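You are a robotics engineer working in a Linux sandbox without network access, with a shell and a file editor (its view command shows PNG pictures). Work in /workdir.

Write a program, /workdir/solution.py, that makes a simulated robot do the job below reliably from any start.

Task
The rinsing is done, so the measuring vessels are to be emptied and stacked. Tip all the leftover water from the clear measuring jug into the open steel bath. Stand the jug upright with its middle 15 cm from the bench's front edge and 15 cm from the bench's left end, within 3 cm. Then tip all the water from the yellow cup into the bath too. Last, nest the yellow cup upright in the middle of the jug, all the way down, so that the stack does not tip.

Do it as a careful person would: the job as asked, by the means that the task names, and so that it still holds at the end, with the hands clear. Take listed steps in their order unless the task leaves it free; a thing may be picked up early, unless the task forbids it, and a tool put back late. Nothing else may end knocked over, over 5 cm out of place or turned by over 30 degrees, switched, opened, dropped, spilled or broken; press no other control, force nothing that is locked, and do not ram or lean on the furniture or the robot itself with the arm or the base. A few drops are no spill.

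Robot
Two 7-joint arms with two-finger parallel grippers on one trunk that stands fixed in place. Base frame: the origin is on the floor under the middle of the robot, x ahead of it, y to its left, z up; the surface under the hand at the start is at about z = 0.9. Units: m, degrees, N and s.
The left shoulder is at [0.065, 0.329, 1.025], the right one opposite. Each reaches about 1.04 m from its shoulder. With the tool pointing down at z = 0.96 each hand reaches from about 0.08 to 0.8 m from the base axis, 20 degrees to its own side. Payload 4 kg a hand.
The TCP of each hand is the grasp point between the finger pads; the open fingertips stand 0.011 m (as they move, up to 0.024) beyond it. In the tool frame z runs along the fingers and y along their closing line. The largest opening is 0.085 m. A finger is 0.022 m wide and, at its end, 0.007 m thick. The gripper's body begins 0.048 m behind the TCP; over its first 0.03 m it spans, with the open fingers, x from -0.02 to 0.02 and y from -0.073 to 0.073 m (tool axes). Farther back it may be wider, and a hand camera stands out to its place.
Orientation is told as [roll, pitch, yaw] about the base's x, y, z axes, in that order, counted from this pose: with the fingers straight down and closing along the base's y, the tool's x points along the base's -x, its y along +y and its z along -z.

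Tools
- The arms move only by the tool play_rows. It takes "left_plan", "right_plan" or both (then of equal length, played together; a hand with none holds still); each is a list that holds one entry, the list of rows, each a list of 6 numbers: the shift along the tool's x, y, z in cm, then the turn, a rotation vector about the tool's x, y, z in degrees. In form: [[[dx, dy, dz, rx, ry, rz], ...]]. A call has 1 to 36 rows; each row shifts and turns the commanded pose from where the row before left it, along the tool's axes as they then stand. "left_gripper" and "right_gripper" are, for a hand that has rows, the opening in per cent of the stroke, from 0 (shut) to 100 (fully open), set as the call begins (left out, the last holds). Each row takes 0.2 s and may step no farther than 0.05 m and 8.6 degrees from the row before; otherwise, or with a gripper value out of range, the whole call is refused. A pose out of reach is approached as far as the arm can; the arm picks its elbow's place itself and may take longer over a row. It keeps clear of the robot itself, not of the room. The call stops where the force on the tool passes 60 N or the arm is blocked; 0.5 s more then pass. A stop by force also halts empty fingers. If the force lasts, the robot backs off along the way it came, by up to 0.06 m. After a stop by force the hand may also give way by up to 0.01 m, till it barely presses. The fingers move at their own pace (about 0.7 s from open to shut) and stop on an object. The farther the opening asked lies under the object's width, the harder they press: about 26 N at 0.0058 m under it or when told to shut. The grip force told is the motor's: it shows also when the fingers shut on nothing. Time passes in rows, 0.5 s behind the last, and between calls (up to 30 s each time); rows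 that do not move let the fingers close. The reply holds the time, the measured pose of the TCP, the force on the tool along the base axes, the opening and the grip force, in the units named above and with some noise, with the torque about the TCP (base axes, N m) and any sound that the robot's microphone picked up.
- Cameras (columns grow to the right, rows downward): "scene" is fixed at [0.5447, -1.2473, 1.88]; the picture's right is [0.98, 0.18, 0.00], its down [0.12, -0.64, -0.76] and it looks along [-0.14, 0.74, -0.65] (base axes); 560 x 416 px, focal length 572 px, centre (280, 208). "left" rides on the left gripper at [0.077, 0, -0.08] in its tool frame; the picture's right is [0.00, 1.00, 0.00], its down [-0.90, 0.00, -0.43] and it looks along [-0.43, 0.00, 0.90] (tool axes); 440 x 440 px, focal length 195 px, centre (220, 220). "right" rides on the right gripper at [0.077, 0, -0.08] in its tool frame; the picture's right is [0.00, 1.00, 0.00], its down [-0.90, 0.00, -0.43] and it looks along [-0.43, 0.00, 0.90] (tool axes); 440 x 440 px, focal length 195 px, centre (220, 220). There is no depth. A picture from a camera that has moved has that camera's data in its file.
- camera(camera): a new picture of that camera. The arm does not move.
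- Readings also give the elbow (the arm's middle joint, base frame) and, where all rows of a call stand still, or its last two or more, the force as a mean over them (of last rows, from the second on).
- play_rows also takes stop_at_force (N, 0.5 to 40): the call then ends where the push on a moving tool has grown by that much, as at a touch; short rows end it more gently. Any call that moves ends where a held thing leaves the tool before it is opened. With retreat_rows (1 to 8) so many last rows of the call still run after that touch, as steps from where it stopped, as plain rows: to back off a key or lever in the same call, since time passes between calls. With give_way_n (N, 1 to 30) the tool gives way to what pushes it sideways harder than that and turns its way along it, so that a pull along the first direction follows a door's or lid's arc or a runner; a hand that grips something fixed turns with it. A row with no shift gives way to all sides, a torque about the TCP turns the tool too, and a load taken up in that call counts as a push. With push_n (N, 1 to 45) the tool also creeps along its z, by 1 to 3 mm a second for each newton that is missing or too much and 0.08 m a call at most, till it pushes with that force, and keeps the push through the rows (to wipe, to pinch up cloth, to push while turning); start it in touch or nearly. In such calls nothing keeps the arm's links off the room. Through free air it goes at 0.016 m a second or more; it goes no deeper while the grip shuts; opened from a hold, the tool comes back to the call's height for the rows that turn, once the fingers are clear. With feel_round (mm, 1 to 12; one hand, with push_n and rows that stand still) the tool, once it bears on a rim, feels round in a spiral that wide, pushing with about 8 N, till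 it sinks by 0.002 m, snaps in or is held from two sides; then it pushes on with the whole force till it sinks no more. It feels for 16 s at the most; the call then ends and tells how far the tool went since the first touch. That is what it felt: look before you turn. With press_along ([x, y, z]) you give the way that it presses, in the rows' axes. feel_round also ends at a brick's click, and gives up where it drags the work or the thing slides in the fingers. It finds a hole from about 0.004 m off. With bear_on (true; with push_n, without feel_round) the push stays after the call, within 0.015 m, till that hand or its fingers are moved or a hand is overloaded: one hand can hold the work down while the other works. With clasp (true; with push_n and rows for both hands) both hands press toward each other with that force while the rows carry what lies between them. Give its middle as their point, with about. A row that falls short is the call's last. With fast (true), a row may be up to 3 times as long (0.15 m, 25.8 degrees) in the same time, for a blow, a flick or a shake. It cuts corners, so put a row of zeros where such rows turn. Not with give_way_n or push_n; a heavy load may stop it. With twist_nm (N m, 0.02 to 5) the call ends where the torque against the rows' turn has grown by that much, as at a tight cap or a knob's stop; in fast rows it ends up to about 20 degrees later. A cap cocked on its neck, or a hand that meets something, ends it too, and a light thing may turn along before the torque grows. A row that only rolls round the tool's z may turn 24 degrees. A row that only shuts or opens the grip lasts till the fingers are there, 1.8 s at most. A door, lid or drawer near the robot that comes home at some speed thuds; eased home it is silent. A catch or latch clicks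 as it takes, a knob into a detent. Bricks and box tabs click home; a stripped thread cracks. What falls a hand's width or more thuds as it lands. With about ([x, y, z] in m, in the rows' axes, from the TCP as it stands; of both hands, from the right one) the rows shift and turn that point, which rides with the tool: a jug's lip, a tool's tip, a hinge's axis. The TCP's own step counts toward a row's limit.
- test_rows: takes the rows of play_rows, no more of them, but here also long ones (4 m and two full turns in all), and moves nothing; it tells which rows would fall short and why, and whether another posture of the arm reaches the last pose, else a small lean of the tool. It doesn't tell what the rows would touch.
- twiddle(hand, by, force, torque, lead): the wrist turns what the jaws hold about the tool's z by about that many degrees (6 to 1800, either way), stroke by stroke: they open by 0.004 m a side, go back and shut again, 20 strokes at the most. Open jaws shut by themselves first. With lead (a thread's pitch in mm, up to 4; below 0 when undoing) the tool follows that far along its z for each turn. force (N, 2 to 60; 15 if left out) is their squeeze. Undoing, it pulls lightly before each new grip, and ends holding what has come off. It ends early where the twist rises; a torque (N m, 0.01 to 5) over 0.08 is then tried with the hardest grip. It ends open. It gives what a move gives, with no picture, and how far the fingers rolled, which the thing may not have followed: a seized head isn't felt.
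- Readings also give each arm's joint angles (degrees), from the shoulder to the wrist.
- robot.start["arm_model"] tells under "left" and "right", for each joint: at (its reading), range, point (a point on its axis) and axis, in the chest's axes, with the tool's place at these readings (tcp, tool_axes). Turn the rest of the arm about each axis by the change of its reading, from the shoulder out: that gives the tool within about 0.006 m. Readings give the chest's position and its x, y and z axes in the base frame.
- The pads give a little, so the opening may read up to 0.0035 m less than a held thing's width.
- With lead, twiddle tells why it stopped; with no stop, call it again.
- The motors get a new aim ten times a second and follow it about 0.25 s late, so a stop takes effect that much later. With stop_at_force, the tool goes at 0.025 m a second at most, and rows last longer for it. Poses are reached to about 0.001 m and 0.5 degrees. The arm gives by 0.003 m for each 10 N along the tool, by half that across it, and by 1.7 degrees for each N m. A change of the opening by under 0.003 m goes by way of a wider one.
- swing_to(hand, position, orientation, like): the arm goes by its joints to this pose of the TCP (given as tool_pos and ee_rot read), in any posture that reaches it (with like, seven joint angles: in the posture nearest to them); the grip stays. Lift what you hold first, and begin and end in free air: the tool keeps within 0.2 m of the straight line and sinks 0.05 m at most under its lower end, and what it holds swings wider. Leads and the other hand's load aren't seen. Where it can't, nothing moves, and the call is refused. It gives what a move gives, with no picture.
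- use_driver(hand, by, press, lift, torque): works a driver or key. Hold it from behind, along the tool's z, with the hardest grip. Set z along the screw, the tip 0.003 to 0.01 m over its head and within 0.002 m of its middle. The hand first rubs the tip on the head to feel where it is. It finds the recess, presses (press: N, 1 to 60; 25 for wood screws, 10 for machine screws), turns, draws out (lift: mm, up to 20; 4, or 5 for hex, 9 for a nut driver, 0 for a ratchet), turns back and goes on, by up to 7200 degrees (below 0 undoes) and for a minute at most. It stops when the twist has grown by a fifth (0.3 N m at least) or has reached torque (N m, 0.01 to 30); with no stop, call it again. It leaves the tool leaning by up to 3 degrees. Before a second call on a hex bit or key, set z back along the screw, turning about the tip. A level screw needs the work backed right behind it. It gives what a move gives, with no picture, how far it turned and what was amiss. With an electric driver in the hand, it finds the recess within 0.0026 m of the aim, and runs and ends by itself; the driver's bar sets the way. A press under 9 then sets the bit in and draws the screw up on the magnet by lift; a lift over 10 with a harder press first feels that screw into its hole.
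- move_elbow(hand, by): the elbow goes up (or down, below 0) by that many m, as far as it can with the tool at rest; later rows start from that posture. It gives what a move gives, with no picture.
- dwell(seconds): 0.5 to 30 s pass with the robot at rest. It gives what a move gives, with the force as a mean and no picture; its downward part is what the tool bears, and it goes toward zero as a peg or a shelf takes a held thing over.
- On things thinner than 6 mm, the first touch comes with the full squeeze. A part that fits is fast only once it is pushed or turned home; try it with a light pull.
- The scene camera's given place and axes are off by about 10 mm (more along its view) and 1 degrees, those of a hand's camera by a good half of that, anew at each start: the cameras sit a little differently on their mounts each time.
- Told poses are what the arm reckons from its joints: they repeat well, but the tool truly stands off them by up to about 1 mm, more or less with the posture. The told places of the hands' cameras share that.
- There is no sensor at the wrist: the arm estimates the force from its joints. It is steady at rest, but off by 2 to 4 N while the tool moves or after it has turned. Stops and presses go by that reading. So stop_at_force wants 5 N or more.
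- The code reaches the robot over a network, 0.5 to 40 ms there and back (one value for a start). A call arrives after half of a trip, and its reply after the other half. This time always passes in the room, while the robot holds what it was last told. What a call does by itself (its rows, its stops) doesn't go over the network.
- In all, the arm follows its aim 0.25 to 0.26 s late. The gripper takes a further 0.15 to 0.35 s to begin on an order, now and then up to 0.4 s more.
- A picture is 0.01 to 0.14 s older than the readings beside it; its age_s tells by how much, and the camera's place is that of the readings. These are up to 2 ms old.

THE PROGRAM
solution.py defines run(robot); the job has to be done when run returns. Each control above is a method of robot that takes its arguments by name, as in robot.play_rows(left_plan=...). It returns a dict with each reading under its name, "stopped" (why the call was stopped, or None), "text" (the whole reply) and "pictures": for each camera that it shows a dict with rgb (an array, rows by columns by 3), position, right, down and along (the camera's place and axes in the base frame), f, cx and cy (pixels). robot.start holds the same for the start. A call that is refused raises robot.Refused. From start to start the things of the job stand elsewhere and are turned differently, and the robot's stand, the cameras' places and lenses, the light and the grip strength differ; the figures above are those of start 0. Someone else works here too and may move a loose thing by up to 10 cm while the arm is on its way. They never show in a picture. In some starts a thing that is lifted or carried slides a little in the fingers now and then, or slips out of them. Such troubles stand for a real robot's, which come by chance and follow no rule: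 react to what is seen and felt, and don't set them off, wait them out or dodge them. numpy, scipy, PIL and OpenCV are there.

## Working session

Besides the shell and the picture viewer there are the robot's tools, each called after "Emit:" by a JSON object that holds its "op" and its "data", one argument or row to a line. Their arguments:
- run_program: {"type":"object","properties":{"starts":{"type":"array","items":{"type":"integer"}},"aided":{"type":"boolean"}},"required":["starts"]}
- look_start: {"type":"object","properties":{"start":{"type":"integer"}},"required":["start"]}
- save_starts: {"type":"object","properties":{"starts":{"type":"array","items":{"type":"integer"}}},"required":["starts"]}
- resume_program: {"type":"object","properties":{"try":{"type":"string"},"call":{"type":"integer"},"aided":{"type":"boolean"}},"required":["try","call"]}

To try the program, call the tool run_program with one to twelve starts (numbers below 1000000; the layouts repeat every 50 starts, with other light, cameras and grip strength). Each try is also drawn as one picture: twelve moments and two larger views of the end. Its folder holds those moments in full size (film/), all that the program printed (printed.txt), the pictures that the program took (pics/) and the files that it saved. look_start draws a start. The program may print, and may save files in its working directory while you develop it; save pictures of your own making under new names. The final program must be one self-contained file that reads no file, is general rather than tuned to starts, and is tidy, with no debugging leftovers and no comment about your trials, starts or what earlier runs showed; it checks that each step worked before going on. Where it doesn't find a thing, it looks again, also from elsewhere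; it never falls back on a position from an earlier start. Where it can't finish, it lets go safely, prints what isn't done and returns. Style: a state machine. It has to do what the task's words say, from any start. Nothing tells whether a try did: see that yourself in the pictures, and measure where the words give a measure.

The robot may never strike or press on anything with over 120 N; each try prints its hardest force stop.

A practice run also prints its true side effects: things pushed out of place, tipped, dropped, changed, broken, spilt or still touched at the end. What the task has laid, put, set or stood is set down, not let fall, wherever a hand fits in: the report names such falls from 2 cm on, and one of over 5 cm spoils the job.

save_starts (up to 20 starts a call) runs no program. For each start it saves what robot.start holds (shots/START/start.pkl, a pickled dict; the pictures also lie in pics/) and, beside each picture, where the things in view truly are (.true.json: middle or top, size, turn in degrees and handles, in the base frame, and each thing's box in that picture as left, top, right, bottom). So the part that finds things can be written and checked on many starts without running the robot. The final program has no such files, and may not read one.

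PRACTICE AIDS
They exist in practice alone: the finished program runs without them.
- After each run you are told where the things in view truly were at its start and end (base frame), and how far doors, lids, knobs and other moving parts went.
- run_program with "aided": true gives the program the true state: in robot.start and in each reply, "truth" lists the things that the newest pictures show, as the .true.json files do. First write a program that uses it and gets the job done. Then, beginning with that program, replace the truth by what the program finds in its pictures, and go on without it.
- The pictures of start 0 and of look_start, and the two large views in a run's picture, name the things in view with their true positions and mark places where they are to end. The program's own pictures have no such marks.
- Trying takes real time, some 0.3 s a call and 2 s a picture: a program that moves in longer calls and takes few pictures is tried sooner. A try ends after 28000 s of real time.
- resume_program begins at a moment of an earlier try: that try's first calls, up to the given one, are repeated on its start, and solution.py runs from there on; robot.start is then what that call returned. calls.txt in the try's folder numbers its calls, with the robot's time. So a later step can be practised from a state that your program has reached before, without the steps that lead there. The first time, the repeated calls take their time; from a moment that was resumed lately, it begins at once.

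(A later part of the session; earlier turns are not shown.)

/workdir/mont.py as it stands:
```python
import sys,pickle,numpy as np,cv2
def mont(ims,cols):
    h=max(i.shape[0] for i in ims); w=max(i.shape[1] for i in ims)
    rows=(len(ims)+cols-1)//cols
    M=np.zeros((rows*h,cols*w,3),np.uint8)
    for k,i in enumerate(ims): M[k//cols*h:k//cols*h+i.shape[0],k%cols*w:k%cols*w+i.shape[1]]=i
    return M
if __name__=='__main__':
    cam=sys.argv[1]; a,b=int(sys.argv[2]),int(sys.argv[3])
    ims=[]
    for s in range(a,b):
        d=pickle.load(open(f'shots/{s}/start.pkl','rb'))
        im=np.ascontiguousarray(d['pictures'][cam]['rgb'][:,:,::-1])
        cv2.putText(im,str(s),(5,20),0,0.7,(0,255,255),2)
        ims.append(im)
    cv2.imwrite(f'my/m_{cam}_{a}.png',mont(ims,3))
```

View /workdir/my/odd.png

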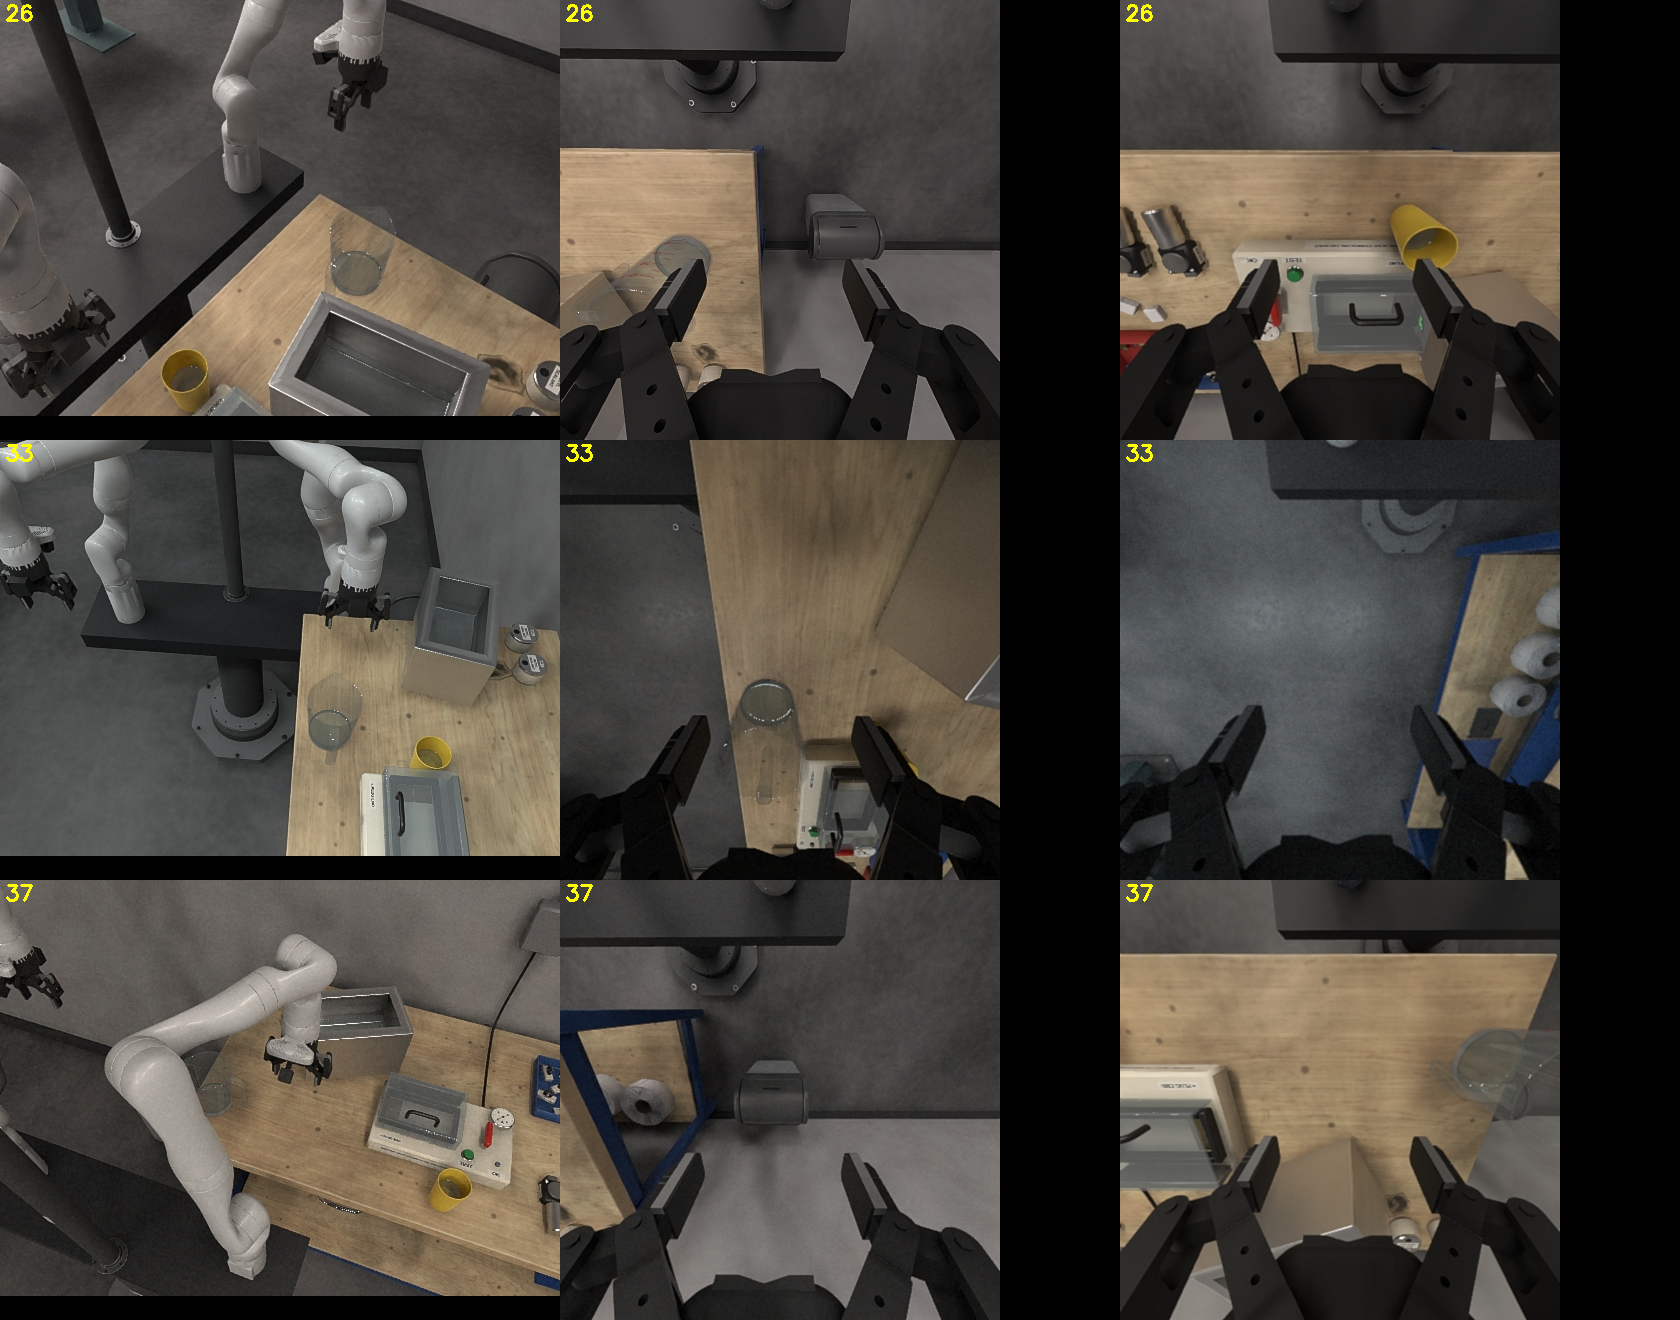

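View /workdir/my/jugs.png

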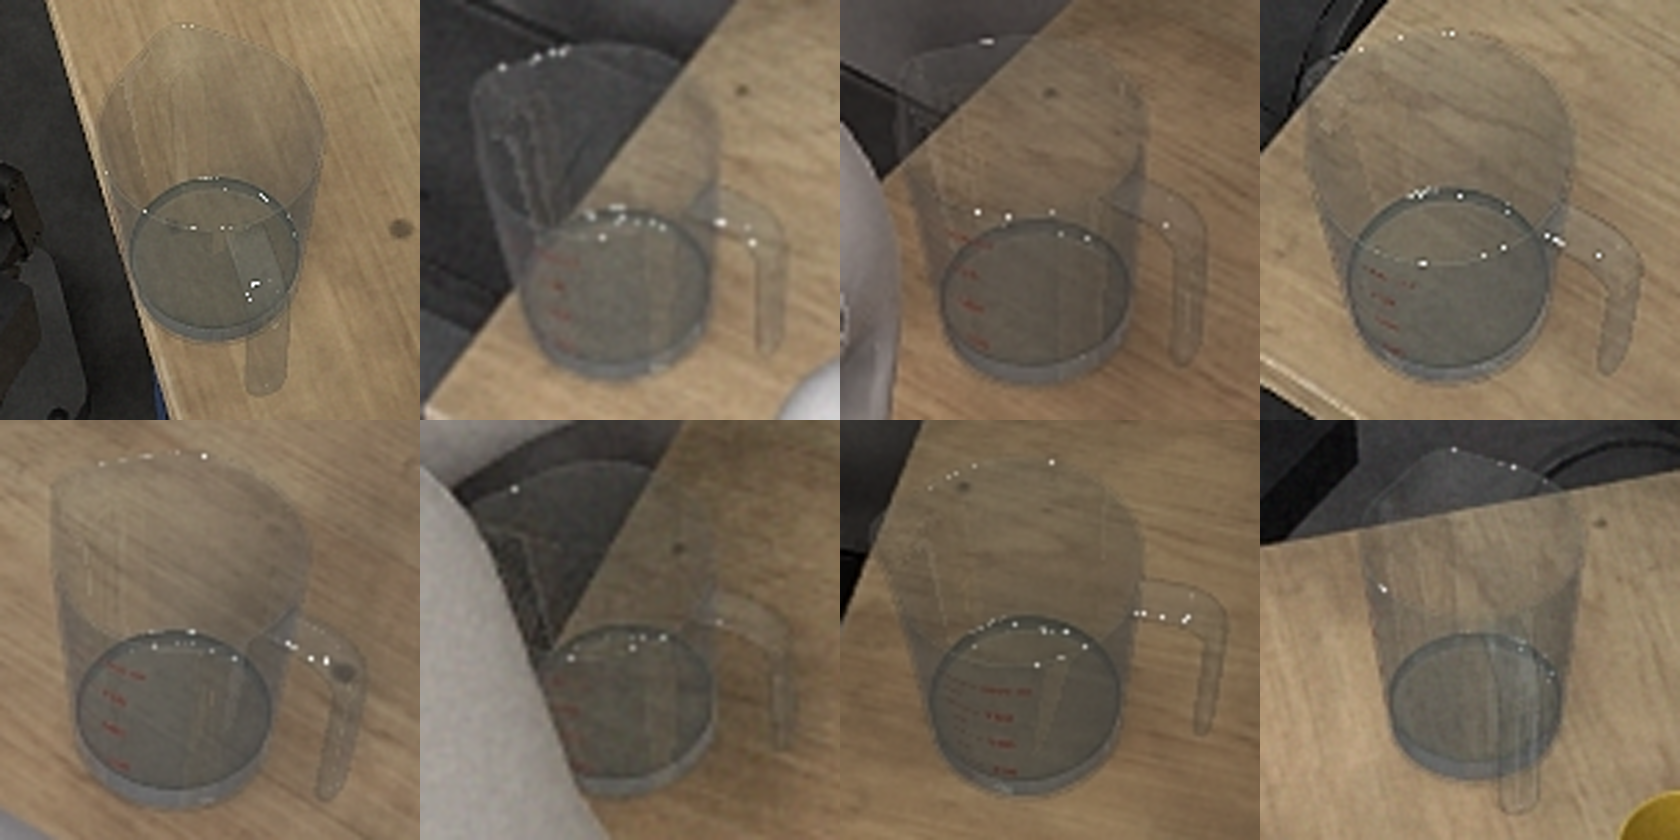

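```bash
cd /workdir; cat > base.py <<'E'
import numpy as np, cv2, pickle, time
from scipy.spatial.transform import Rotation as Rot, Slerp
R0=np.diag([-1.,1.,-1.])
def rz(a): return Rot.from_euler('z',a,degrees=True).as_matrix()
def rot(ax,a): ax=np.array(ax,float); return Rot.from_rotvec(ax/np.linalg.norm(ax)*np.radians(a)).as_matrix()
def hd(a): return np.array([np.cos(np.radians(a)),np.sin(np.radians(a)),0.])
Z=np.array([0,0,1.])
class Bot:
    def __init__(s,robot): s.r=robot; s.last=robot.start; s.n=0; s.shots=[]
    def pose(s,h):
        return np.array(s.last[h+'_tool_pos']), Rot.from_euler('xyz',s.last[h+'_ee_rot'],degrees=True).as_matrix()@R0
    def rows(s,h,way,v=0.04,w=7.5):
        p,R=s.pose(h); out=[]
        for q,Q in way:
            rv=Rot.from_matrix(R.T@Q).as_rotvec()
            n=max(1,int(np.ceil(max(np.linalg.norm(q-p)/v,np.degrees(np.linalg.norm(rv))/w))))
            dR=Rot.from_rotvec(rv/n).as_matrix(); dp=(q-p)/n
            for i in range(n):
                out.append([float(x) for x in list(R.T@dp*100)+list(np.degrees(rv/n))]); R=R@dR
            p=q
        return out
    def show(s,h,tag=''):
        l=s.last
        print(tag,'t',l['time_s'],'stop',l['stopped'],'p',l[h+'_tool_pos'],'r',l[h+'_ee_rot'],'F',l[h+'_force'],'T',l[h+'_wrist_torque'],'w',l[h+'_width'],l[h+'_grasp_force'],'q',l[h+'_joint angles'])
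    def go(s,h,way,v=0.04,w=7.5,tag='',**kw):
        rows=s.rows(h,way,v,w)
        for i in range(0,len(rows),36):
            s.last=s.r.play_rows(**{h+'_plan':[rows[i:i+36]]},**kw)
            if s.last['stopped']: break
        s.show(h,tag); return s.last
    def grip(s,h,pc):
        s.last=s.r.play_rows(**{h+'_plan':[[[0]*6]*3],h+'_gripper':pc}); s.show(h,'grip')
    def swing(s,h,p,R,**kw):
        s.last=s.r.swing_to(hand=h,position=[float(x) for x in p],orientation=[float(x) for x in Rot.from_matrix(R@R0.T).as_euler('xyz',degrees=True)],**kw); s.show(h,'swing')
    def cam(s,c):
        r=s.r.camera(camera=c); s.shots.append(r); return r
    def truth(s,c='scene',names=('measuring jug','plastic cup')):
        r=s.cam(c); T={t['name']:t for t in things(r)}
        for n in names: print('   ',{k:v for k,v in T.get(n,{}).items() if k not in('box','size')})
        return T
def things(r):
    t=r['truth']
    return t['things'] if isinstance(t,dict) and 'things' in t else t
E
cat > e1.py <<'E'
def run(robot):
    b=Bot(robot)
    print(robot.start['truth'])
    r=robot.test_rows(left_plan=[[[0,0,-20,0,0,0],[0,0,0,0,0,-170],[60,0,0,0,0,0]]]); print({k:v for k,v in r.items() if k!='truth'})
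    r=robot.test_rows(left_plan=[[[0,0,-20,0,0,0],[0,0,0,0,0,170]]]); print(r['text'])
    r=robot.test_rows(left_plan=[[[0,0,-20,0,0,0]]]); print(r['text'])
    p,R=b.pose('left'); r=b.go('left',[(np.array([0.4,0.1,1.25]),R0)]); print(r['text']); print(r.keys(), r['pictures'].keys())
    p,R=b.pose('right'); r=b.go('right',[(p+[0,0,0.2],R0)])
    # right camera looks at the left hand along +y
    Rt=np.array([[0,0,1.],[1,0,0],[0,1,0]]).T
    Rt=Rt@rot([0,1,0],25.5)
    c=np.array([0.4,-0.17,1.33]); pt=c-Rt@np.array([0.077,0,-0.08])
    b.swing('right',pt,Rt); print(b.last['text'])
    r=b.cam('right'); print(r['text'])
    b.go('left',[(np.array([0.4,0.1,1.27]),rz(90)@R0)]); b.cam('right')
    for pc in (87,66,0):
        b.grip('left',pc); b.cam('right')
    b.cam('left')
    r=robot.dwell(seconds=0.5); print(r['text'])
    pickle.dump(b.shots,open('shots.pkl','wb'))
E
cat base.py e1.py > solution.py
cat > lay.py <<'E'
import json,numpy as np,cv2
from mont import mont
ims=[]
def px(p): return (int(200-p[1]*200),int(250-p[0]*200))
for s in range(40):
    L=json.load(open(f'shots/{s}/pics/000_scene.true.json'))['things']
    T={t['name']:t for t in L}
    j,b,c=T['measuring jug'],T['ultrasonic bath'],T['plastic cup']
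    d=lambda t,y: np.hypot(t['centre'][0]-.06,t['centre'][1]-y)
    print(s,'jug L %.2f R %.2f | bath L %.2f R %.2f | cup L %.2f R %.2f'%(d(j,.33),d(j,-.33),d(b,.33),d(b,-.33),d(c,.33),d(c,-.33)))
E
python3 lay.py
```

```text
0 jug L 0.76 R 0.35 | bath L 0.81 R 0.53 | cup L 0.95 R 0.34
1 jug L 0.45 R 0.52 | bath L 0.75 R 0.88 | cup L 0.68 R 0.65
2 jug L 0.47 R 0.49 | bath L 0.84 R 0.92 | cup L 1.05 R 0.75
3 jug L 0.52 R 0.51 | bath L 0.79 R 0.88 | cup L 0.98 R 0.69
4 jug L 0.65 R 0.50 | bath L 0.64 R 0.83 | cup L 0.74 R 0.66
5 jug L 0.48 R 0.58 | bath L 0.88 R 1.03 | cup L 0.76 R 0.59
6 jug L 0.43 R 0.57 | bath L 0.88 R 1.00 | cup L 0.73 R 0.65
7 jug L 0.39 R 0.60 | bath L 0.63 R 0.81 | cup L 0.92 R 0.70
8 jug L 0.55 R 0.61 | bath L 0.62 R 0.88 | cup L 0.92 R 0.70
9 jug L 0.37 R 0.53 | bath L 0.70 R 0.83 | cup L 0.89 R 0.66
10 jug L 0.56 R 0.77 | bath L 0.92 R 0.99 | cup L 0.82 R 0.67
11 jug L 0.50 R 0.59 | bath L 0.85 R 0.97 | cup L 0.91 R 0.68
12 jug L 0.54 R 0.58 | bath L 0.73 R 0.87 | cup L 0.81 R 0.65
13 jug L 0.47 R 0.63 | bath L 0.78 R 0.91 | cup L 0.66 R 0.58
14 jug L 0.50 R 0.61 | bath L 0.74 R 0.88 | cup L 0.69 R 0.70
15 jug L 0.48 R 0.50 | bath L 0.85 R 1.00 | cup L 0.76 R 0.58
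16 jug L 0.71 R 0.83 | bath L 0.58 R 0.86 | cup L 0.78 R 0.62
17 jug L 0.45 R 0.53 | bath L 0.62 R 0.78 | cup L 1.01 R 0.75
18 jug L 0.53 R 0.68 | bath L 0.83 R 0.96 | cup L 0.75 R 0.61
19 jug L 0.51 R 0.66 | bath L 0.73 R 0.86 | cup L 0.74 R 0.54
20 jug L 0.71 R 0.65 | bath L 0.61 R 0.89 | cup L 0.79 R 0.79
21 jug L 0.53 R 0.61 | bath L 0.81 R 0.96 | cup L 0.69 R 0.52
22 jug L 0.44 R 0.60 | bath L 0.54 R 0.83 | cup L 0.90 R 0.68
23 jug L 0.48 R 0.60 | bath L 0.67 R 0.79 | cup L 0.76 R 0.56
24 jug L 0.60 R 0.59 | bath L 0.87 R 1.00 | cup L 0.86 R 0.64
25 jug L 0.63 R 0.55 | bath L 0.83 R 0.93 | cup L 0.81 R 0.62
26 jug L 0.50 R 0.66 | bath L 0.75 R 0.69 | cup L 0.67 R 0.40
27 jug L 0.42 R 0.69 | bath L 0.74 R 0.91 | cup L 0.69 R 0.64
28 jug L 0.77 R 0.62 | bath L 0.74 R 0.82 | cup L 1.10 R 0.80
29 jug L 0.64 R 0.58 | bath L 0.84 R 0.96 | cup L 0.74 R 0.72
30 jug L 0.62 R 0.61 | bath L 0.82 R 0.95 | cup L 1.03 R 0.75
31 jug L 0.63 R 0.57 | bath L 0.51 R 0.77 | cup L 1.00 R 0.73
32 jug L 0.60 R 0.54 | bath L 0.91 R 1.06 | cup L 0.93 R 0.69
33 jug L 0.47 R 0.80 | bath L 0.34 R 0.95 | cup L 0.57 R 1.01
34 jug L 0.76 R 0.56 | bath L 0.63 R 0.83 | cup L 1.08 R 0.81
35 jug L 0.54 R 0.60 | bath L 0.72 R 0.86 | cup L 0.92 R 0.66
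36 jug L 0.41 R 0.68 | bath L 0.66 R 0.89 | cup L 0.77 R 0.65
37 jug L 0.55 R 0.38 | bath L 0.95 R 0.60 | cup L 1.09 R 0.47
38 jug L 0.52 R 0.60 | bath L 0.66 R 0.82 | cup L 0.95 R 0.68
39 jug L 0.43 R 0.55 | bath L 0.77 R 0.85 | cup L 0.72 R 0.57
```

Emit:
{"op": "run_program", "data": {
  "starts": [14],
  "aided": true
}}

```text
start 14: the program crashed; ended at 4 s after 6 calls; force stops 0; side effects: none; picture: runs/003_start14/film.png
truly, at the start (base frame, m): measuring jug middle [0.503, 0.092, 0.972], turned -45.0 degrees; ultrasonic bath middle [0.78, 0.179, 0.99], turned -55.0 degrees; plastic cup middle [0.67, 0.009, 0.95], turned -98.0 degrees; sealant tin middle [0.719, 0.497, 0.925], turned -45.0 degrees; tester lid middle [0.855, -0.114, 0.995], turned to -0.0 degrees (shut 0.0, open 100.0)
truly, at the end (base frame, m): measuring jug middle [0.503, 0.092, 0.972], turned -45.0 degrees; ultrasonic bath middle [0.78, 0.179, 0.99], turned -55.0 degrees; plastic cup middle [0.67, 0.009, 0.95], turned -98.0 degrees; ultrasonic bath timer knob middle [0.72, 0.096, 0.932], turned to 0.0 degrees (shut 0.0, open 270.0)
truly, parts that move: tester lid turns from 0 (shut) to 100 (open) degrees: -0 at the start, -0 to -0 on the way, -0 at the end; ultrasonic bath timer knob turns from 0 (shut) to 270 (open) degrees: 0 at the start, 0 to 0 on the way, 0 at the end
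63, 1.2254]
left_ee_rot: [0.1, -0.1, -0.1]
left_force: [-0.6, -1.1, 0.4]
left_wrist_torque: [0.18, -0.04, 0.08]
left_width: 0.0853
left_grasp_force: 0.2
left_joint angles: [-108.5, -28.6, -87.8, 59.1, -32.6, 117.8, -175.4]
left_elbow: [0.1151, 0.1301, 1.3911]
left hand out of reach, approached as far as the arm can: row 6 (row 6: joint 6, 7 at its end (1 is at the shoulder); short by 0.015 m and 0.0 degrees)
right_tool_pos: [0.4991, -0.3356, 1.1294]
right_ee_rot: [0.0, -0.1, 0.0]
right_force: [-0.8, 0.0, 0.5]
right_wrist_torque: [-0.02, -0.09, 0.02]
right_width: 0.0853
right_grasp_force: 0.1
right_joint angles: [39.2, 24.9, 66.6, 72.1, -23.0, 96.8, -157.6]
right_elbow: [0.2071, -0.2221, 1.4039]
left joints allow a turn about the tool's z of: [360.0, 0.0]
chest position: [0.0, 0.0, 1.0248]
chest axes: [[1.0, 0.0, 0.0], [0.0, 1.0, 0.0], [0.0, 0.0, 1.0]]
dict_keys(['stopped', 'text', 'time_s', 'left_tool_pos', 'left_ee_rot', 'left_force', 'left_wrist_torque', 'left_width', 'left_grasp_force', 'left_joint angles', 'left_elbow', 'left hand out of reach, approached as far as the arm can', 'right_tool_pos', 'right_ee_rot', 'right_force', 'right_wrist_torque', 'right_width', 'right_grasp_force', 'right_joint angles', 'right_elbow', "left joints allow a turn about the tool's z of", 'chest position', 'chest axes', 'truth', 'pictures']) dict_keys([])
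 t 3.6 stop None p [0.499, -0.3353, 1.2443] r [-0.1, 0.0, 0.0] F [-1.2, -0.2, -0.8] T [0.07, -0.11, 0.0] w 0.0853 0.0 q [16.8, 23.1, 37.3, 43.0, -15.4, 117.4, -169.0]
Traceback (most recent call last):
  File "solution.py", line 56, in run
    b.swing('right',pt,Rt); print(b.last['text'])
    ~~~~~~~^^^^^^^^^^^^^^^
  File "solution.py", line 34, in swing
    s.last=s.r.swing_to(hand=h,position=[float(x) for x in p],orientation=[float(x) for x in Rot.from_matrix(R@R0.T).as_euler('xyz',degrees=True)],**kw); s.show(h,'swing')
           ~~~~~~~~~~~~^^^^^^^^^^^^^^^^^^^^^^^^^^^^^^^^^^^^^^^^^^^^^^^^^^^^^^^^^^^^^^^^^^^^^^^^^^^^^^^^^^^^^^^^^^^^^^^^^^^^^^^^^^^^^^^^^^^^^^^^^^^^^^^^^
Refused: it found no way there; nothing moved
```

```bash
cd /workdir; ls runs/003_start14 runs/003_start14/*/; cat runs/003_start14/calls.txt | cut -c1-200; sed -n 2,14p runs/003_start14/printed.txt | cut -c1-1200
```

```text
runs/003_start14:
calls.txt
film
film.png
pics
printed.txt
solution.py

runs/003_start14/film/:
00_0s.png
01_0s.png
02_0s.png
03_0s.png
04_0s.png
05_0s.png
06_4s.png
07_4s.png
08_4s.png
09_4s.png
10_4s.png
11_4s.png

runs/003_start14/pics/:
000_left.json
000_left.png
000_right.json
000_right.png
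000_scene.json
000_scene.png
1 0.0 s test_rows
2 0.1 s test_rows
3 0.1 s test_rows
4 1.8 s play_rows
5 3.6 s play_rows
{'stopped': None, 'text': 'left hand would fall short: row 1, 2, 3 (row 1: joint 6 at its end (1 is at the shoulder); short by 0.055 m and 0.0 degrees; no clear posture reaches the last pose from here)', 'left hand would fall short': 'row 1, 2, 3 (row 1: joint 6 at its end (1 is at the shoulder); short by 0.055 m and 0.0 degrees; no clear posture reaches the last pose from here)', 'pictures': {}}
left hand would fall short: row 1, 2 (row 1: joint 6 at its end (1 is at the shoulder); short by 0.055 m and 0.0 degrees; no clear posture reaches the last pose from here; it does with the tool turned by [12.0, -9.0, 0.0] degrees about the base axes)
left hand would fall short: row 1 (row 1: joint 6 at its end (1 is at the shoulder); short by 0.055 m and 0.0 degrees; no clear posture reaches the last pose from here; it does with the tool turned by [11.0, -11.0, 0.0] degrees about the base axes)
 t 1.8 stop None p [0.3944, 0.1463, 1.2254] r [0.1, -0.1, -0.1] F [-0.6, -1.1, 0.4] T [0.18, -0.04, 0.08] w 0.0853 0.2 q [-108.5, -28.6, -87.8, 59.1, -32.6, 117.8, -175.4]
time_s: 1.8
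left_tool_pos: [0.3944, 0.1463, 1.2254]
left_ee_rot: [0.1, -0.1, -0.1]
left_force: [-0.6, -1.1, 0.4]
left_wrist_torque: [0.18, -0.04, 0.08]
left_width: 0.0853
left_grasp_force: 0.2
left_joint angles: [-108.5, -28.6, -87.8, 59.1, -32.6, 117.8, -175.4]
left_elbow: [0.1151, 0.1301, 1.3911]
```

```bash
cd /workdir; cat >> base.py <<'E'
def skew(a): return np.array([[0,-a[2],a[1]],[a[2],0,-a[0]],[-a[1],a[0],0]])
class Arm:
    def __init__(s,m,chest=(0,0,1.0248)):
        s.at=np.radians(m['at']); s.rng=np.radians(m['range']); s.P=np.array(m['point'])+chest
        s.A=np.array(m['axis']); s.A/=np.linalg.norm(s.A,axis=1)[:,None]
        s.tcp=np.array(m['tcp'])+chest; s.R=Rot.from_matrix(np.array(m['tool_axes']).T).as_matrix()
        s.K=[skew(a) for a in s.A]; s.K2=[k@k for k in s.K]
    def fk(s,q):
        R=np.eye(3); t=np.zeros(3); P=[];A=[]
        for i in range(7):
            P.append(R@s.P[i]+t); A.append(R@s.A[i]); d=q[i]-s.at[i]
            R=R@(np.eye(3)+np.sin(d)*s.K[i]+(1-np.cos(d))*s.K2[i]); t=P[-1]-R@s.P[i]
        return R@s.tcp+t,R@s.R,np.array(P),np.array(A)
    def jac(s,q):
        p,R,P,A=s.fk(q); return np.vstack([np.cross(A,p-P).T,A.T])
    def ik(s,q,p,R,it=60):
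        q=np.array(q,float)
        for _ in range(it):
            p0,R0_,P,A=s.fk(q); e=np.r_[p-p0,0.3*Rot.from_matrix(R@R0_.T).as_rotvec()]
            if np.linalg.norm(e)<1e-4: break
            J=np.vstack([np.cross(A,p0-P).T,0.3*A.T]); dq=J.T@np.linalg.solve(J@J.T+1e-4*np.eye(6),e)
            q=np.clip(q+dq*min(1,0.3/np.abs(dq).max()),s.rng[:,0],s.rng[:,1])
        return q,np.linalg.norm(e)
def tool(head,tilt,roll=0):
    "fingers lean by tilt from straight down toward heading; camera on the upper/far side for roll 0"
    return rz(head)@rot([0,1,0],-tilt)@np.diag([1.,-1,-1])@rz(roll)
E
python3 - <<'E'
from base import *
np.set_printoptions(precision=3,suppress=True,linewidth=160)
seen=set()
for s in range(40):
    d=pickle.load(open(f'shots/{s}/start.pkl','rb'))
    k=(tuple(np.round(np.array(d['left_joint angles'])/10).astype(int)),tuple(np.round(np.array(d['right_joint angles'])/10).astype(int)))
    if k not in seen: seen.add(k); print(s,d['left_joint angles'],d['right_joint angles'])
for s in (0,14):
  d=pickle.load(open(f'shots/{s}/start.pkl','rb'))
  for h in ('left','right'):
    a=Arm(d['arm_model'][h]); p,R,P,A=a.fk(np.zeros(7)); print(h,p,R.round(2).tolist()); 
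    if s==0: print(np.c_[P,A])
E
```

```text
0 [101.2, -24.2, 72.0, 92.9, 23.0, 94.5, 151.2] [-107.8, -18.2, -79.9, 89.8, -17.9, 93.2, -152.5]
1 [107.8, -31.7, 67.6, 92.9, 29.5, 99.1, 141.4] [115.0, -40.0, 61.6, 92.7, 36.0, 105.5, 130.8]
2 [-107.2, -16.3, -81.6, 89.9, -16.4, 92.5, -154.8] [112.4, -37.3, 63.6, 92.6, 33.8, 103.3, 134.5]
3 [101.3, -24.3, 72.0, 92.9, 23.0, 94.6, 151.1] [112.6, -37.3, 63.8, 92.8, 33.8, 103.1, 134.3]
4 [108.7, -32.8, 66.9, 92.8, 30.4, 99.8, 140.1] [39.1, 25.0, 66.6, 72.0, -23.0, 96.8, -157.5]
6 [-109.5, -21.6, -76.7, 89.8, -21.2, 94.9, -148.1] [79.6, 21.0, 110.9, 93.0, -19.6, 94.5, -149.0]
7 [110.9, -35.4, 65.1, 92.8, 32.5, 101.7, 136.7] [115.1, -40.1, 61.6, 92.8, 36.1, 105.6, 130.7]
10 [-67.0, 30.5, -106.4, 89.8, 29.6, 98.4, 142.8] [39.1, 25.0, 66.6, 72.1, -23.0, 96.8, -157.5]
11 [115.4, -40.4, 61.4, 92.7, 36.2, 105.8, 130.4] [-109.4, -21.5, -76.8, 89.8, -21.1, 94.9, -148.2]
12 [-109.8, -21.7, -76.7, 89.9, -21.3, 95.0, -147.9] [39.1, 24.9, 66.6, 72.0, -23.0, 96.9, -157.6]
13 [112.9, -37.7, 63.4, 92.8, 34.2, 103.6, 133.8] [115.2, -39.9, 61.6, 92.9, 36.2, 105.5, 130.8]
26 [-70.2, 25.7, -102.0, 89.8, 25.2, 95.3, 149.3] [104.6, -28.0, 69.9, 92.9, 26.4, 96.7, 146.2]
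27 [-106.0, -12.9, -85.2, 89.8, -12.9, 91.2, -159.4] [79.7, 20.9, 111.0, 92.9, -19.5, 94.6, -149.0]
28 [113.5, -38.3, 63.0, 92.8, 34.7, 104.1, 133.0] [-109.3, -21.2, -77.0, 89.8, -20.7, 94.7, -148.6]
29 [-109.8, -21.9, -76.3, 89.8, -21.4, 95.2, -147.6] [-109.4, -21.5, -76.7, 89.8, -21.0, 94.9, -148.2]
31 [-71.9, 22.5, -99.3, 89.7, 22.2, 93.8, 153.4] [-109.4, -21.5, -76.7, 89.8, -21.0, 94.9, -148.2]
33 [-108.8, -20.2, -77.9, 89.8, -19.8, 94.2, -149.9] [-109.5, -21.7, -76.2, 89.9, -21.5, 95.1, -147.7]
38 [110.9, -35.4, 65.0, 92.8, 32.5, 101.8, 136.7] [115.1, -40.1, 61.6, 92.7, 36.0, 105.6, 130.8]
39 [106.1, -29.6, 69.0, 92.9, 27.8, 97.7, 144.1] [114.9, -40.1, 61.6, 92.7, 36.0, 105.5, 130.8]
left [0.06  0.329 2.069] [[-1.0, 0.0, -0.0], [-0.0, -1.0, 0.0], [-0.0, 0.0, 1.0]]
[[ 0.06   0.33   0.896  0.     0.    -1.   ]
 [ 0.06   0.335  1.025 -0.     1.     0.   ]
 [ 0.06   0.342  1.235 -0.     0.     1.   ]
 [ 0.06   0.335  1.446 -0.     1.    -0.   ]
 [ 0.06   0.329  1.654 -0.     0.     1.   ]
 [ 0.06   0.329  1.76  -0.     1.    -0.   ]
 [ 0.06   0.329  1.927 -0.     0.     1.   ]]
right [ 0.06  -0.329  2.069] [[-1.0, 0.0, 0.0], [-0.0, -1.0, -0.0], [0.0, -0.0, 1.0]]
[[ 0.06  -0.33   0.896  0.     0.     1.   ]
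 [ 0.06  -0.335  1.025  0.     1.     0.   ]
 [ 0.06  -0.342  1.235 -0.     0.    -1.   ]
 [ 0.06  -0.335  1.446 -0.     1.     0.   ]
 [ 0.06  -0.329  1.654 -0.     0.    -1.   ]
 [ 0.06  -0.329  1.76  -0.     1.     0.   ]
 [ 0.06  -0.329  1.927 -0.     0.    -1.   ]]
left [0.06  0.329 2.069] [[-1.0, 0.0, 0.0], [-0.0, -1.0, 0.0], [0.0, 0.0, 1.0]]
right [ 0.06  -0.329  2.069] [[-1.0, 0.0, 0.0], [-0.0, -1.0, 0.0], [0.0, 0.0, 1.0]]
```

```bash
cd /workdir; cat >> base.py <<'E'
def canon(arm,p,R):
    sg=np.sign(arm.fk(np.zeros(7))[3][:,2]); d=p-0.309*R[:,2]-arm.P[1]
    q,e=arm.ik([sg[0]*np.arctan2(d[1],d[0]),0.3,0,1.2,0,1.0,0],p,R,200)
    return [float(x) for x in np.degrees(q)]
E
cat > e1.py <<'E'
def run(robot):
    b=Bot(robot); A={h:Arm(robot.start['arm_model'][h]) for h in ('left','right')}
    def sw(h,p,R):
        p=np.array(p); q=canon(A[h],p,R); print(np.round(q)); b.swing(h,p,R,like=q)
    sw('left',[0.45,0.2,1.3],tool(-20,25)); print(b.last['text']); b.cam('left')
    sw('right',[0.45,-0.3,1.3],tool(10,25)); b.cam('right'); b.cam('scene')
    b.go('left',[(np.array([0.45,0.15,1.2]),tool(-90,0))]); b.cam('left')
    b.go('left',[(np.array([0.45,0.15,1.2]),tool(0,0))]); b.cam('left')
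    Rt=tool(90,90); c=np.array([0.45,-0.15,1.26]); pt=c-Rt@np.array([0.077,0,-0.08])
    b.go('right',[(pt+[0,-0.1,0.05],Rt),(pt,Rt)]); b.cam('right')
    b.go('left',[(np.array([0.45,0.15,1.2]),tool(90,0))]); b.cam('right')
    b.go('left',[(np.array([0.45,0.0,1.23]),tool(90,0))]); b.cam('right')
    for pc in (87,66,0):
        b.grip('left',pc); b.cam('right')
    b.cam('left'); b.cam('scene')
    r=robot.dwell(seconds=0.5); print(r['text'])
    b.go('right',[(np.array([0.4,-0.4,1.3]),tool(0,45))])
    log=[]
    h='left'
    for way in ([(np.array([0.5,0.1,1.2]),tool(-30,45))],[(np.array([0.75,0.3,1.25]),tool(0,45))],[(np.array([0.85,0.25,1.25]),tool(0,90,100))],[(np.array([0.55,0.0,1.2]),tool(-40,45,0))]):
        for row in b.rows(h,way):
            q0=b.last['left_joint angles']
            b.last=robot.play_rows(left_plan=[[row]]); log.append((q0,row,b.last['left_joint angles'],b.last['time_s']))
    b.show(h)
    pickle.dump((b.shots,log,robot.start['arm_model']),open('shots.pkl','wb'))
E
cat base.py e1.py > solution.py
```

```text
(no output)
```

Emit:
{"op": "run_program", "data": {
  "starts": [14],
  "aided": true
}}

```text
start 14: the program ran to its end; ended at 83 s after 80 calls; force stops 0; side effects: none; picture: runs/004_start14/film.png
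truly, at the start (base frame, m): measuring jug middle [0.503, 0.092, 0.972], turned -45.0 degrees; ultrasonic bath middle [0.78, 0.179, 0.99], turned -55.0 degrees; plastic cup middle [0.67, 0.009, 0.95], turned -98.0 degrees; sealant tin middle [0.719, 0.497, 0.925], turned -45.0 degrees; tester lid middle [0.855, -0.114, 0.995], turned to -0.0 degrees (shut 0.0, open 100.0)
truly, at the end (base frame, m): measuring jug middle [0.503, 0.092, 0.972], turned -45.0 degrees; ultrasonic bath middle [0.78, 0.179, 0.99], turned -55.0 degrees; fitting bench top top [1.365, -0.474, 0.9], turned -45.0 degrees; plastic cup middle [0.67, 0.009, 0.95], turned -98.0 degrees; ultrasonic bath timer knob middle [0.72, 0.096, 0.932], turned to 0.0 degrees (shut 0.0, open 270.0); ultrasonic bath power button middle [0.759, 0.05, 0.926], slid to -0.0 (shut 0.0, open 0.002); tester lid middle [0.855, -0.114, 0.995], turned to -0.0 degrees (shut 0.0, open 100.0)
truly, parts that move: tester lid turns from 0 (shut) to 100 (open) degrees: -0 at the start, -0 to -0 on the way, -0 at the end; ultrasonic bath timer knob turns from 0 (shut) to 270 (open) degrees: 0 at the start, 0 to 0 on the way, 0 at the end; ultrasonic bath power button slides from 0 (shut) to 2 (open) mm: -0 at the start, -0 to -0 on the way, -0 at the end
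 -0.02] w 0.0853 0.0 q [-0.1, -3.0, -1.3, 67.5, -3.7, 90.7, 8.0]
 t 20.0 stop None p [0.4492, 0.1493, 1.2002] r [-0.2, 0.1, 89.8] F [1.5, 0.1, 2.4] T [0.14, 0.32, 0.16] w 0.0853 0.0 q [9.0, 19.2, -26.4, 56.8, 8.7, 105.6, 58.5]
 t 23.1 stop None p [0.4504, 0.1502, 1.1995] r [0.0, -0.2, -179.9] F [4.1, -0.5, 2.5] T [-0.08, 0.72, 0.28] w 0.0853 0.0 q [18.6, 18.1, -9.8, 56.7, 3.0, 105.6, -27.1]
 t 27.1 stop None p [0.4501, -0.0697, 1.1833] r [171.2, 89.6, 81.0] F [-2.8, -1.3, 2.2] T [-0.42, -0.07, -0.63] w 0.0853 0.0 q [-1.3, 24.4, 8.1, 111.9, -86.4, 98.6, 136.7]
 t 30.4 stop None p [0.4505, 0.1501, 1.1997] r [-0.2, -0.1, -89.9] F [1.6, -0.3, 2.0] T [0.07, 0.37, 0.16] w 0.0853 0.0 q [27.9, 17.6, 5.6, 57.0, -1.9, 105.6, -113.1]
 t 31.7 stop None p [0.4496, 0.0254, 1.2229] r [0.5, 0.0, -89.9] F [2.4, -1.3, 0.8] T [0.16, 0.46, 0.09] w 0.0853 0.0 q [37.7, 30.5, -1.0, 32.0, 0.9, 117.1, -128.2]
grip t 33.3 stop None p [0.4495, 0.0257, 1.2234] r [0.1, -0.3, -89.9] F [2.0, -0.9, 2.0] T [0.16, 0.42, 0.11] w 0.0744 0.1 q [37.4, 30.6, -1.1, 31.7, 0.4, 117.4, -128.2]
grip t 35.0 stop None p [0.4495, 0.0257, 1.2234] r [0.1, -0.3, -89.9] F [2.2, -0.9, 1.8] T [0.17, 0.44, 0.12] w 0.0564 0.1 q [37.4, 30.6, -1.1, 31.7, 0.4, 117.4, -128.2]
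grip t 37.0 stop None p [0.4495, 0.0257, 1.2234] r [0.1, -0.3, -89.9] F [2.3, -0.9, 1.7] T [0.17, 0.44, 0.11] w 0.0 28.6 q [37.4, 30.6, -1.1, 31.7, 0.4, 117.4, -128.2]
time_s: 38.0
left_tool_pos: [0.4495, 0.0257, 1.2234]
left_ee_rot: [0.1, -0.3, -89.9]
left_force: [2.2, -0.8, 1.6]
left_mean force: [2.24, -0.93, 1.68]
left_wrist_torque: [0.17, 0.42, 0.1]
left_width: 0.0
left_grasp_force: 28.8
left_joint angles: [37.4, 30.6, -1.1, 31.7, 0.4, 117.4, -128.2]
left_elbow: [0.234, 0.204, 1.387]
right_tool_pos: [0.4499, -0.0698, 1.1831]
right_ee_rot: [-171.9, 90.0, 97.8]
right_force: [-0.6, -2.3, 1.5]
right_mean force: [-0.63, -2.33, 1.2]
right_wrist_torque: [-0.34, -0.08, -0.28]
right_width: 0.0853
right_grasp_force: 0.1
right_joint angles: [-1.2, 24.2, 8.3, 112.0, -86.3, 98.4, 136.5]
right_elbow: [0.233, -0.3391, 1.4079]
chest position: [0.0, 0.0001, 1.0248]
chest axes: [[1.0, 0.0, 0.0], [0.0, 1.0, 0.0], [0.0, 0.0, 1.0]]
 t 41.5 stop None p [0.4027, -0.4013, 1.2997] r [-0.3, 44.8, -179.6] F [-3.0, 0.4, 0.7] T [-0.46, 0.08, -0.09] w 0.0853 0.1 q [-33.7, -21.2, -1.1, 92.2, -24.6, 71.0, 33.1]
 t 82.5 stop None p [0.5501, -0.0013, 1.2018] r [-0.1, 44.8, 140.4] F [1.6, -0.1, 3.2] T [0.24, 0.4, 0.0] w 0.0 28.5 q [38.5, 8.2, 9.4, 85.5, -12.1, 42.6, 15.5]
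```

```bash
cd /workdir; ls runs/004_start14 runs/004_start14/pics | tr '\n' ' '; python3 - <<'E'
from base import *
from mont import mont
np.set_printoptions(precision=1,suppress=True,linewidth=160)
shots,log,am=pickle.load(open('runs/004_start14/shots.pkl','rb'))
ims=[list(s['pictures'].values())[0]['rgb'][:,:440,::-1] for s in shots]
cv2.imwrite('my/a.png',mont([ims[i] for i in (0,1,3,4,5,6,7,8,9,10,11,12)],4))
for t in things(shots[1]):
    if 'bench' in t['name']: print(t)
a=Arm(am['left'])
def swivel(q):
    p,R,P,A=a.fk(q); S,E,W=P[1],P[3],P[5]; n=(W-S)/np.linalg.norm(W-S); u=Z-n*n[2]; u/=np.linalg.norm(u); v=np.cross(n,u)
    return np.degrees(np.arctan2((E-S)@v,(E-S)@u))
qs=np.radians(log[0][0])
for q0,row,q1,t in log[::2]:
    p,R,_,_=a.fk(np.radians(q1)); q,e=a.ik(np.radians(q0),p,R); qs,e=a.ik(qs,p,R)
    print(np.array(q1),np.degrees(q)-q1,'sw %.1f %.1f  own %.1f'%(swivel(np.radians(q1)),swivel(q),swivel(qs)))
E
```

```text
runs/004_start14: calls.txt film film.png pics printed.txt shots.pkl solution.py  runs/004_start14/pics: 000_left.json 000_left.png 000_right.json 000_right.png 000_scene.json 000_scene.png 003_left.json 003_left.png 006_right.json 006_right.png 007_scene.json 007_scene.png 009_left.json 009_left.png 012_left.json 012_left.png 014_right.json 014_right.png 017_right.json 017_right.png 019_right.json 019_right.png 021_right.json 021_right.png 023_right.json 023_right.png 026_right.json 026_right.png 027_left.json 027_left.png 028_scene.json 028_scene.png [  38.6   28.9   -1.3   35.2    3.9  114.4 -121.4] [-0.   0.  -0.1 -0.   0.   0.  -0. ] sw -2.3 -2.4  own -2.4
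[  40.4   24.5   -2.4   43.7   10.2  106.9 -109.3] [-0.   0.  -0.1 -0.   0.   0.  -0. ] sw -2.5 -2.5  own -2.4
[ 40.5  19.6  -4.2  53.1  14.7  98.2 -97.6] [-0.   0.  -0.1 -0.   0.   0.  -0. ] sw -2.8 -2.9  own -2.8
[ 39.8  14.9  -6.1  62.3  18.5  89.2 -86.5] [-0.  0. -0. -0.  0.  0. -0.] sw -2.9 -2.9  own -2.8
[ 37.9   9.7  -7.6  71.9  20.6  78.9 -74.6] [-0.  0. -0. -0.  0.  0. -0.] sw -2.3 -2.3  own -2.3
[ 35.    4.9  -8.2  80.7  20.6  68.1 -61.2] [-0.1  0.  -0.1 -0.   0.   0.  -0. ] sw -1.3 -1.3  own -1.3
[ 31.6   0.7  -7.2  88.   17.1  57.7 -44. ] [-0.1  0.  -0.1  0.   0.  -0.  -0. ] sw -0.1 -0.1  own -0.2
[ 29.1  -2.9  -3.9  94.6   9.6  47.5 -22. ] [-0.1  0.  -0.1  0.  -0.  -0.   0. ] sw 0.5 0.5  own 0.5
[39.9 -5.3 13.  99.8 -2.3 40.4  4.8] [-11.5   0.4 -10.2  -0.3  -2.4   0.1   2.1] sw -1.8 -0.2  own -0.1
[35.9 -1.1 17.1 93.8 -4.2 42.1  6.7] [ 0.3 -0.   0.2  0.   0.  -0.  -0. ] sw -0.4 -0.4  own -0.1
[31.4  4.5 20.7 86.1 -7.5 44.8  8.7] [ 0.3 -0.   0.3  0.  -0.1  0.   0. ] sw 2.4 2.5  own 1.1
[ 26.5  11.2  23.4  76.7 -10.1  48.3   8.5] [ 0.2  0.   0.3  0.  -0.1  0.   0.1] sw 6.3 6.4  own 3.3
[ 21.3  18.7  25.5  65.  -12.4  52.8   6.5] [ 0.2  0.   0.3  0.  -0.2  0.   0.1] sw 10.8 11.0  own 6.4
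[20.9 22.9 26.9 59.7 -9.2 52.1  7.6] [ 0.1  0.   0.2  0.  -0.1  0.   0.1] sw 13.4 13.5  own 8.3
[26.2 22.8 28.7 64.8 -0.1 42.7 11.3] [ 0.1  0.   0.1  0.  -0.1  0.   0. ] sw 13.9 13.9  own 9.1
[31.7 23.2 32.7 70.1  7.1 32.8 15.9] [ 0.   0.   0.1  0.  -0.1 -0.   0.1] sw 15.6 15.6  own 10.2
[36.7 24.4 37.3 75.5 16.6 22.  17.2] [ 0.   0.   0.   0.  -0.1 -0.   0.1] sw 17.9 17.9  own 13.0
[41.6 26.9 44.6 80.5 25.  10.5 18.1] [-0.  -0.  -0.  -0.   0.1  0.  -0.1] sw 22.3 22.3  own 18.6
[47.3 32.  56.  84.4 30.1 -2.3 19.4] [ 0.   0.   0.  -0.   0.3 -0.  -0.3] sw 30.8 30.8  own 32.2
[ 49.8  38.9  66.7  87.6  29.7 -17.   24.4] [ 0.1  0.1  0.2  0.   0.3 -0.1 -0.4] sw 40.9 41.1  own 51.1
[ 48.8  45.8  73.6  88.9  26.7 -30.8  31.8] [ 0.1  0.2  0.3  0.   0.2 -0.1 -0.4] sw 49.6 49.9  own 64.6
[ 54.1  33.4  63.7  90.7  36.2 -14.3  25.2] [ 0.1  0.1  0.3  0.   0.4 -0.1 -0.5] sw 35.0 35.2  own 48.4
[50.2 21.9 43.7 89.5 40.   4.7 21.6] [-0.1 -0.  -0.2 -0.   0.7  0.  -0.6] sw 18.2 18.1  own 11.4
[43.2 16.  26.4 86.9 29.8 19.2 25.1] [-0.3 -0.  -0.4 -0.   0.4  0.1 -0.3] sw 8.8 8.7  own 2.0
[41.4 13.3 19.3 84.7 18.6 29.  25.1] [ 0.1  0.   0.1  0.  -0.1 -0.   0.1] sw 5.6 5.6  own -0.7
[40.3 11.3 15.  83.3  8.1 36.4 22.8] [ 0.1  0.   0.1  0.  -0.1 -0.   0.1] sw 3.8 3.8  own -2.0
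[39.3  9.8 11.9 83.3 -2.  41.1 19.3] [ 0.2  0.   0.2  0.  -0.1  0.   0.1] sw 2.6 2.7  own -2.6
[ 38.5   8.2   9.4  85.5 -12.1  42.6  15.5] [ 0.2 -0.   0.2  0.  -0.1  0.   0. ] sw 1.7 1.8  own -2.8
```

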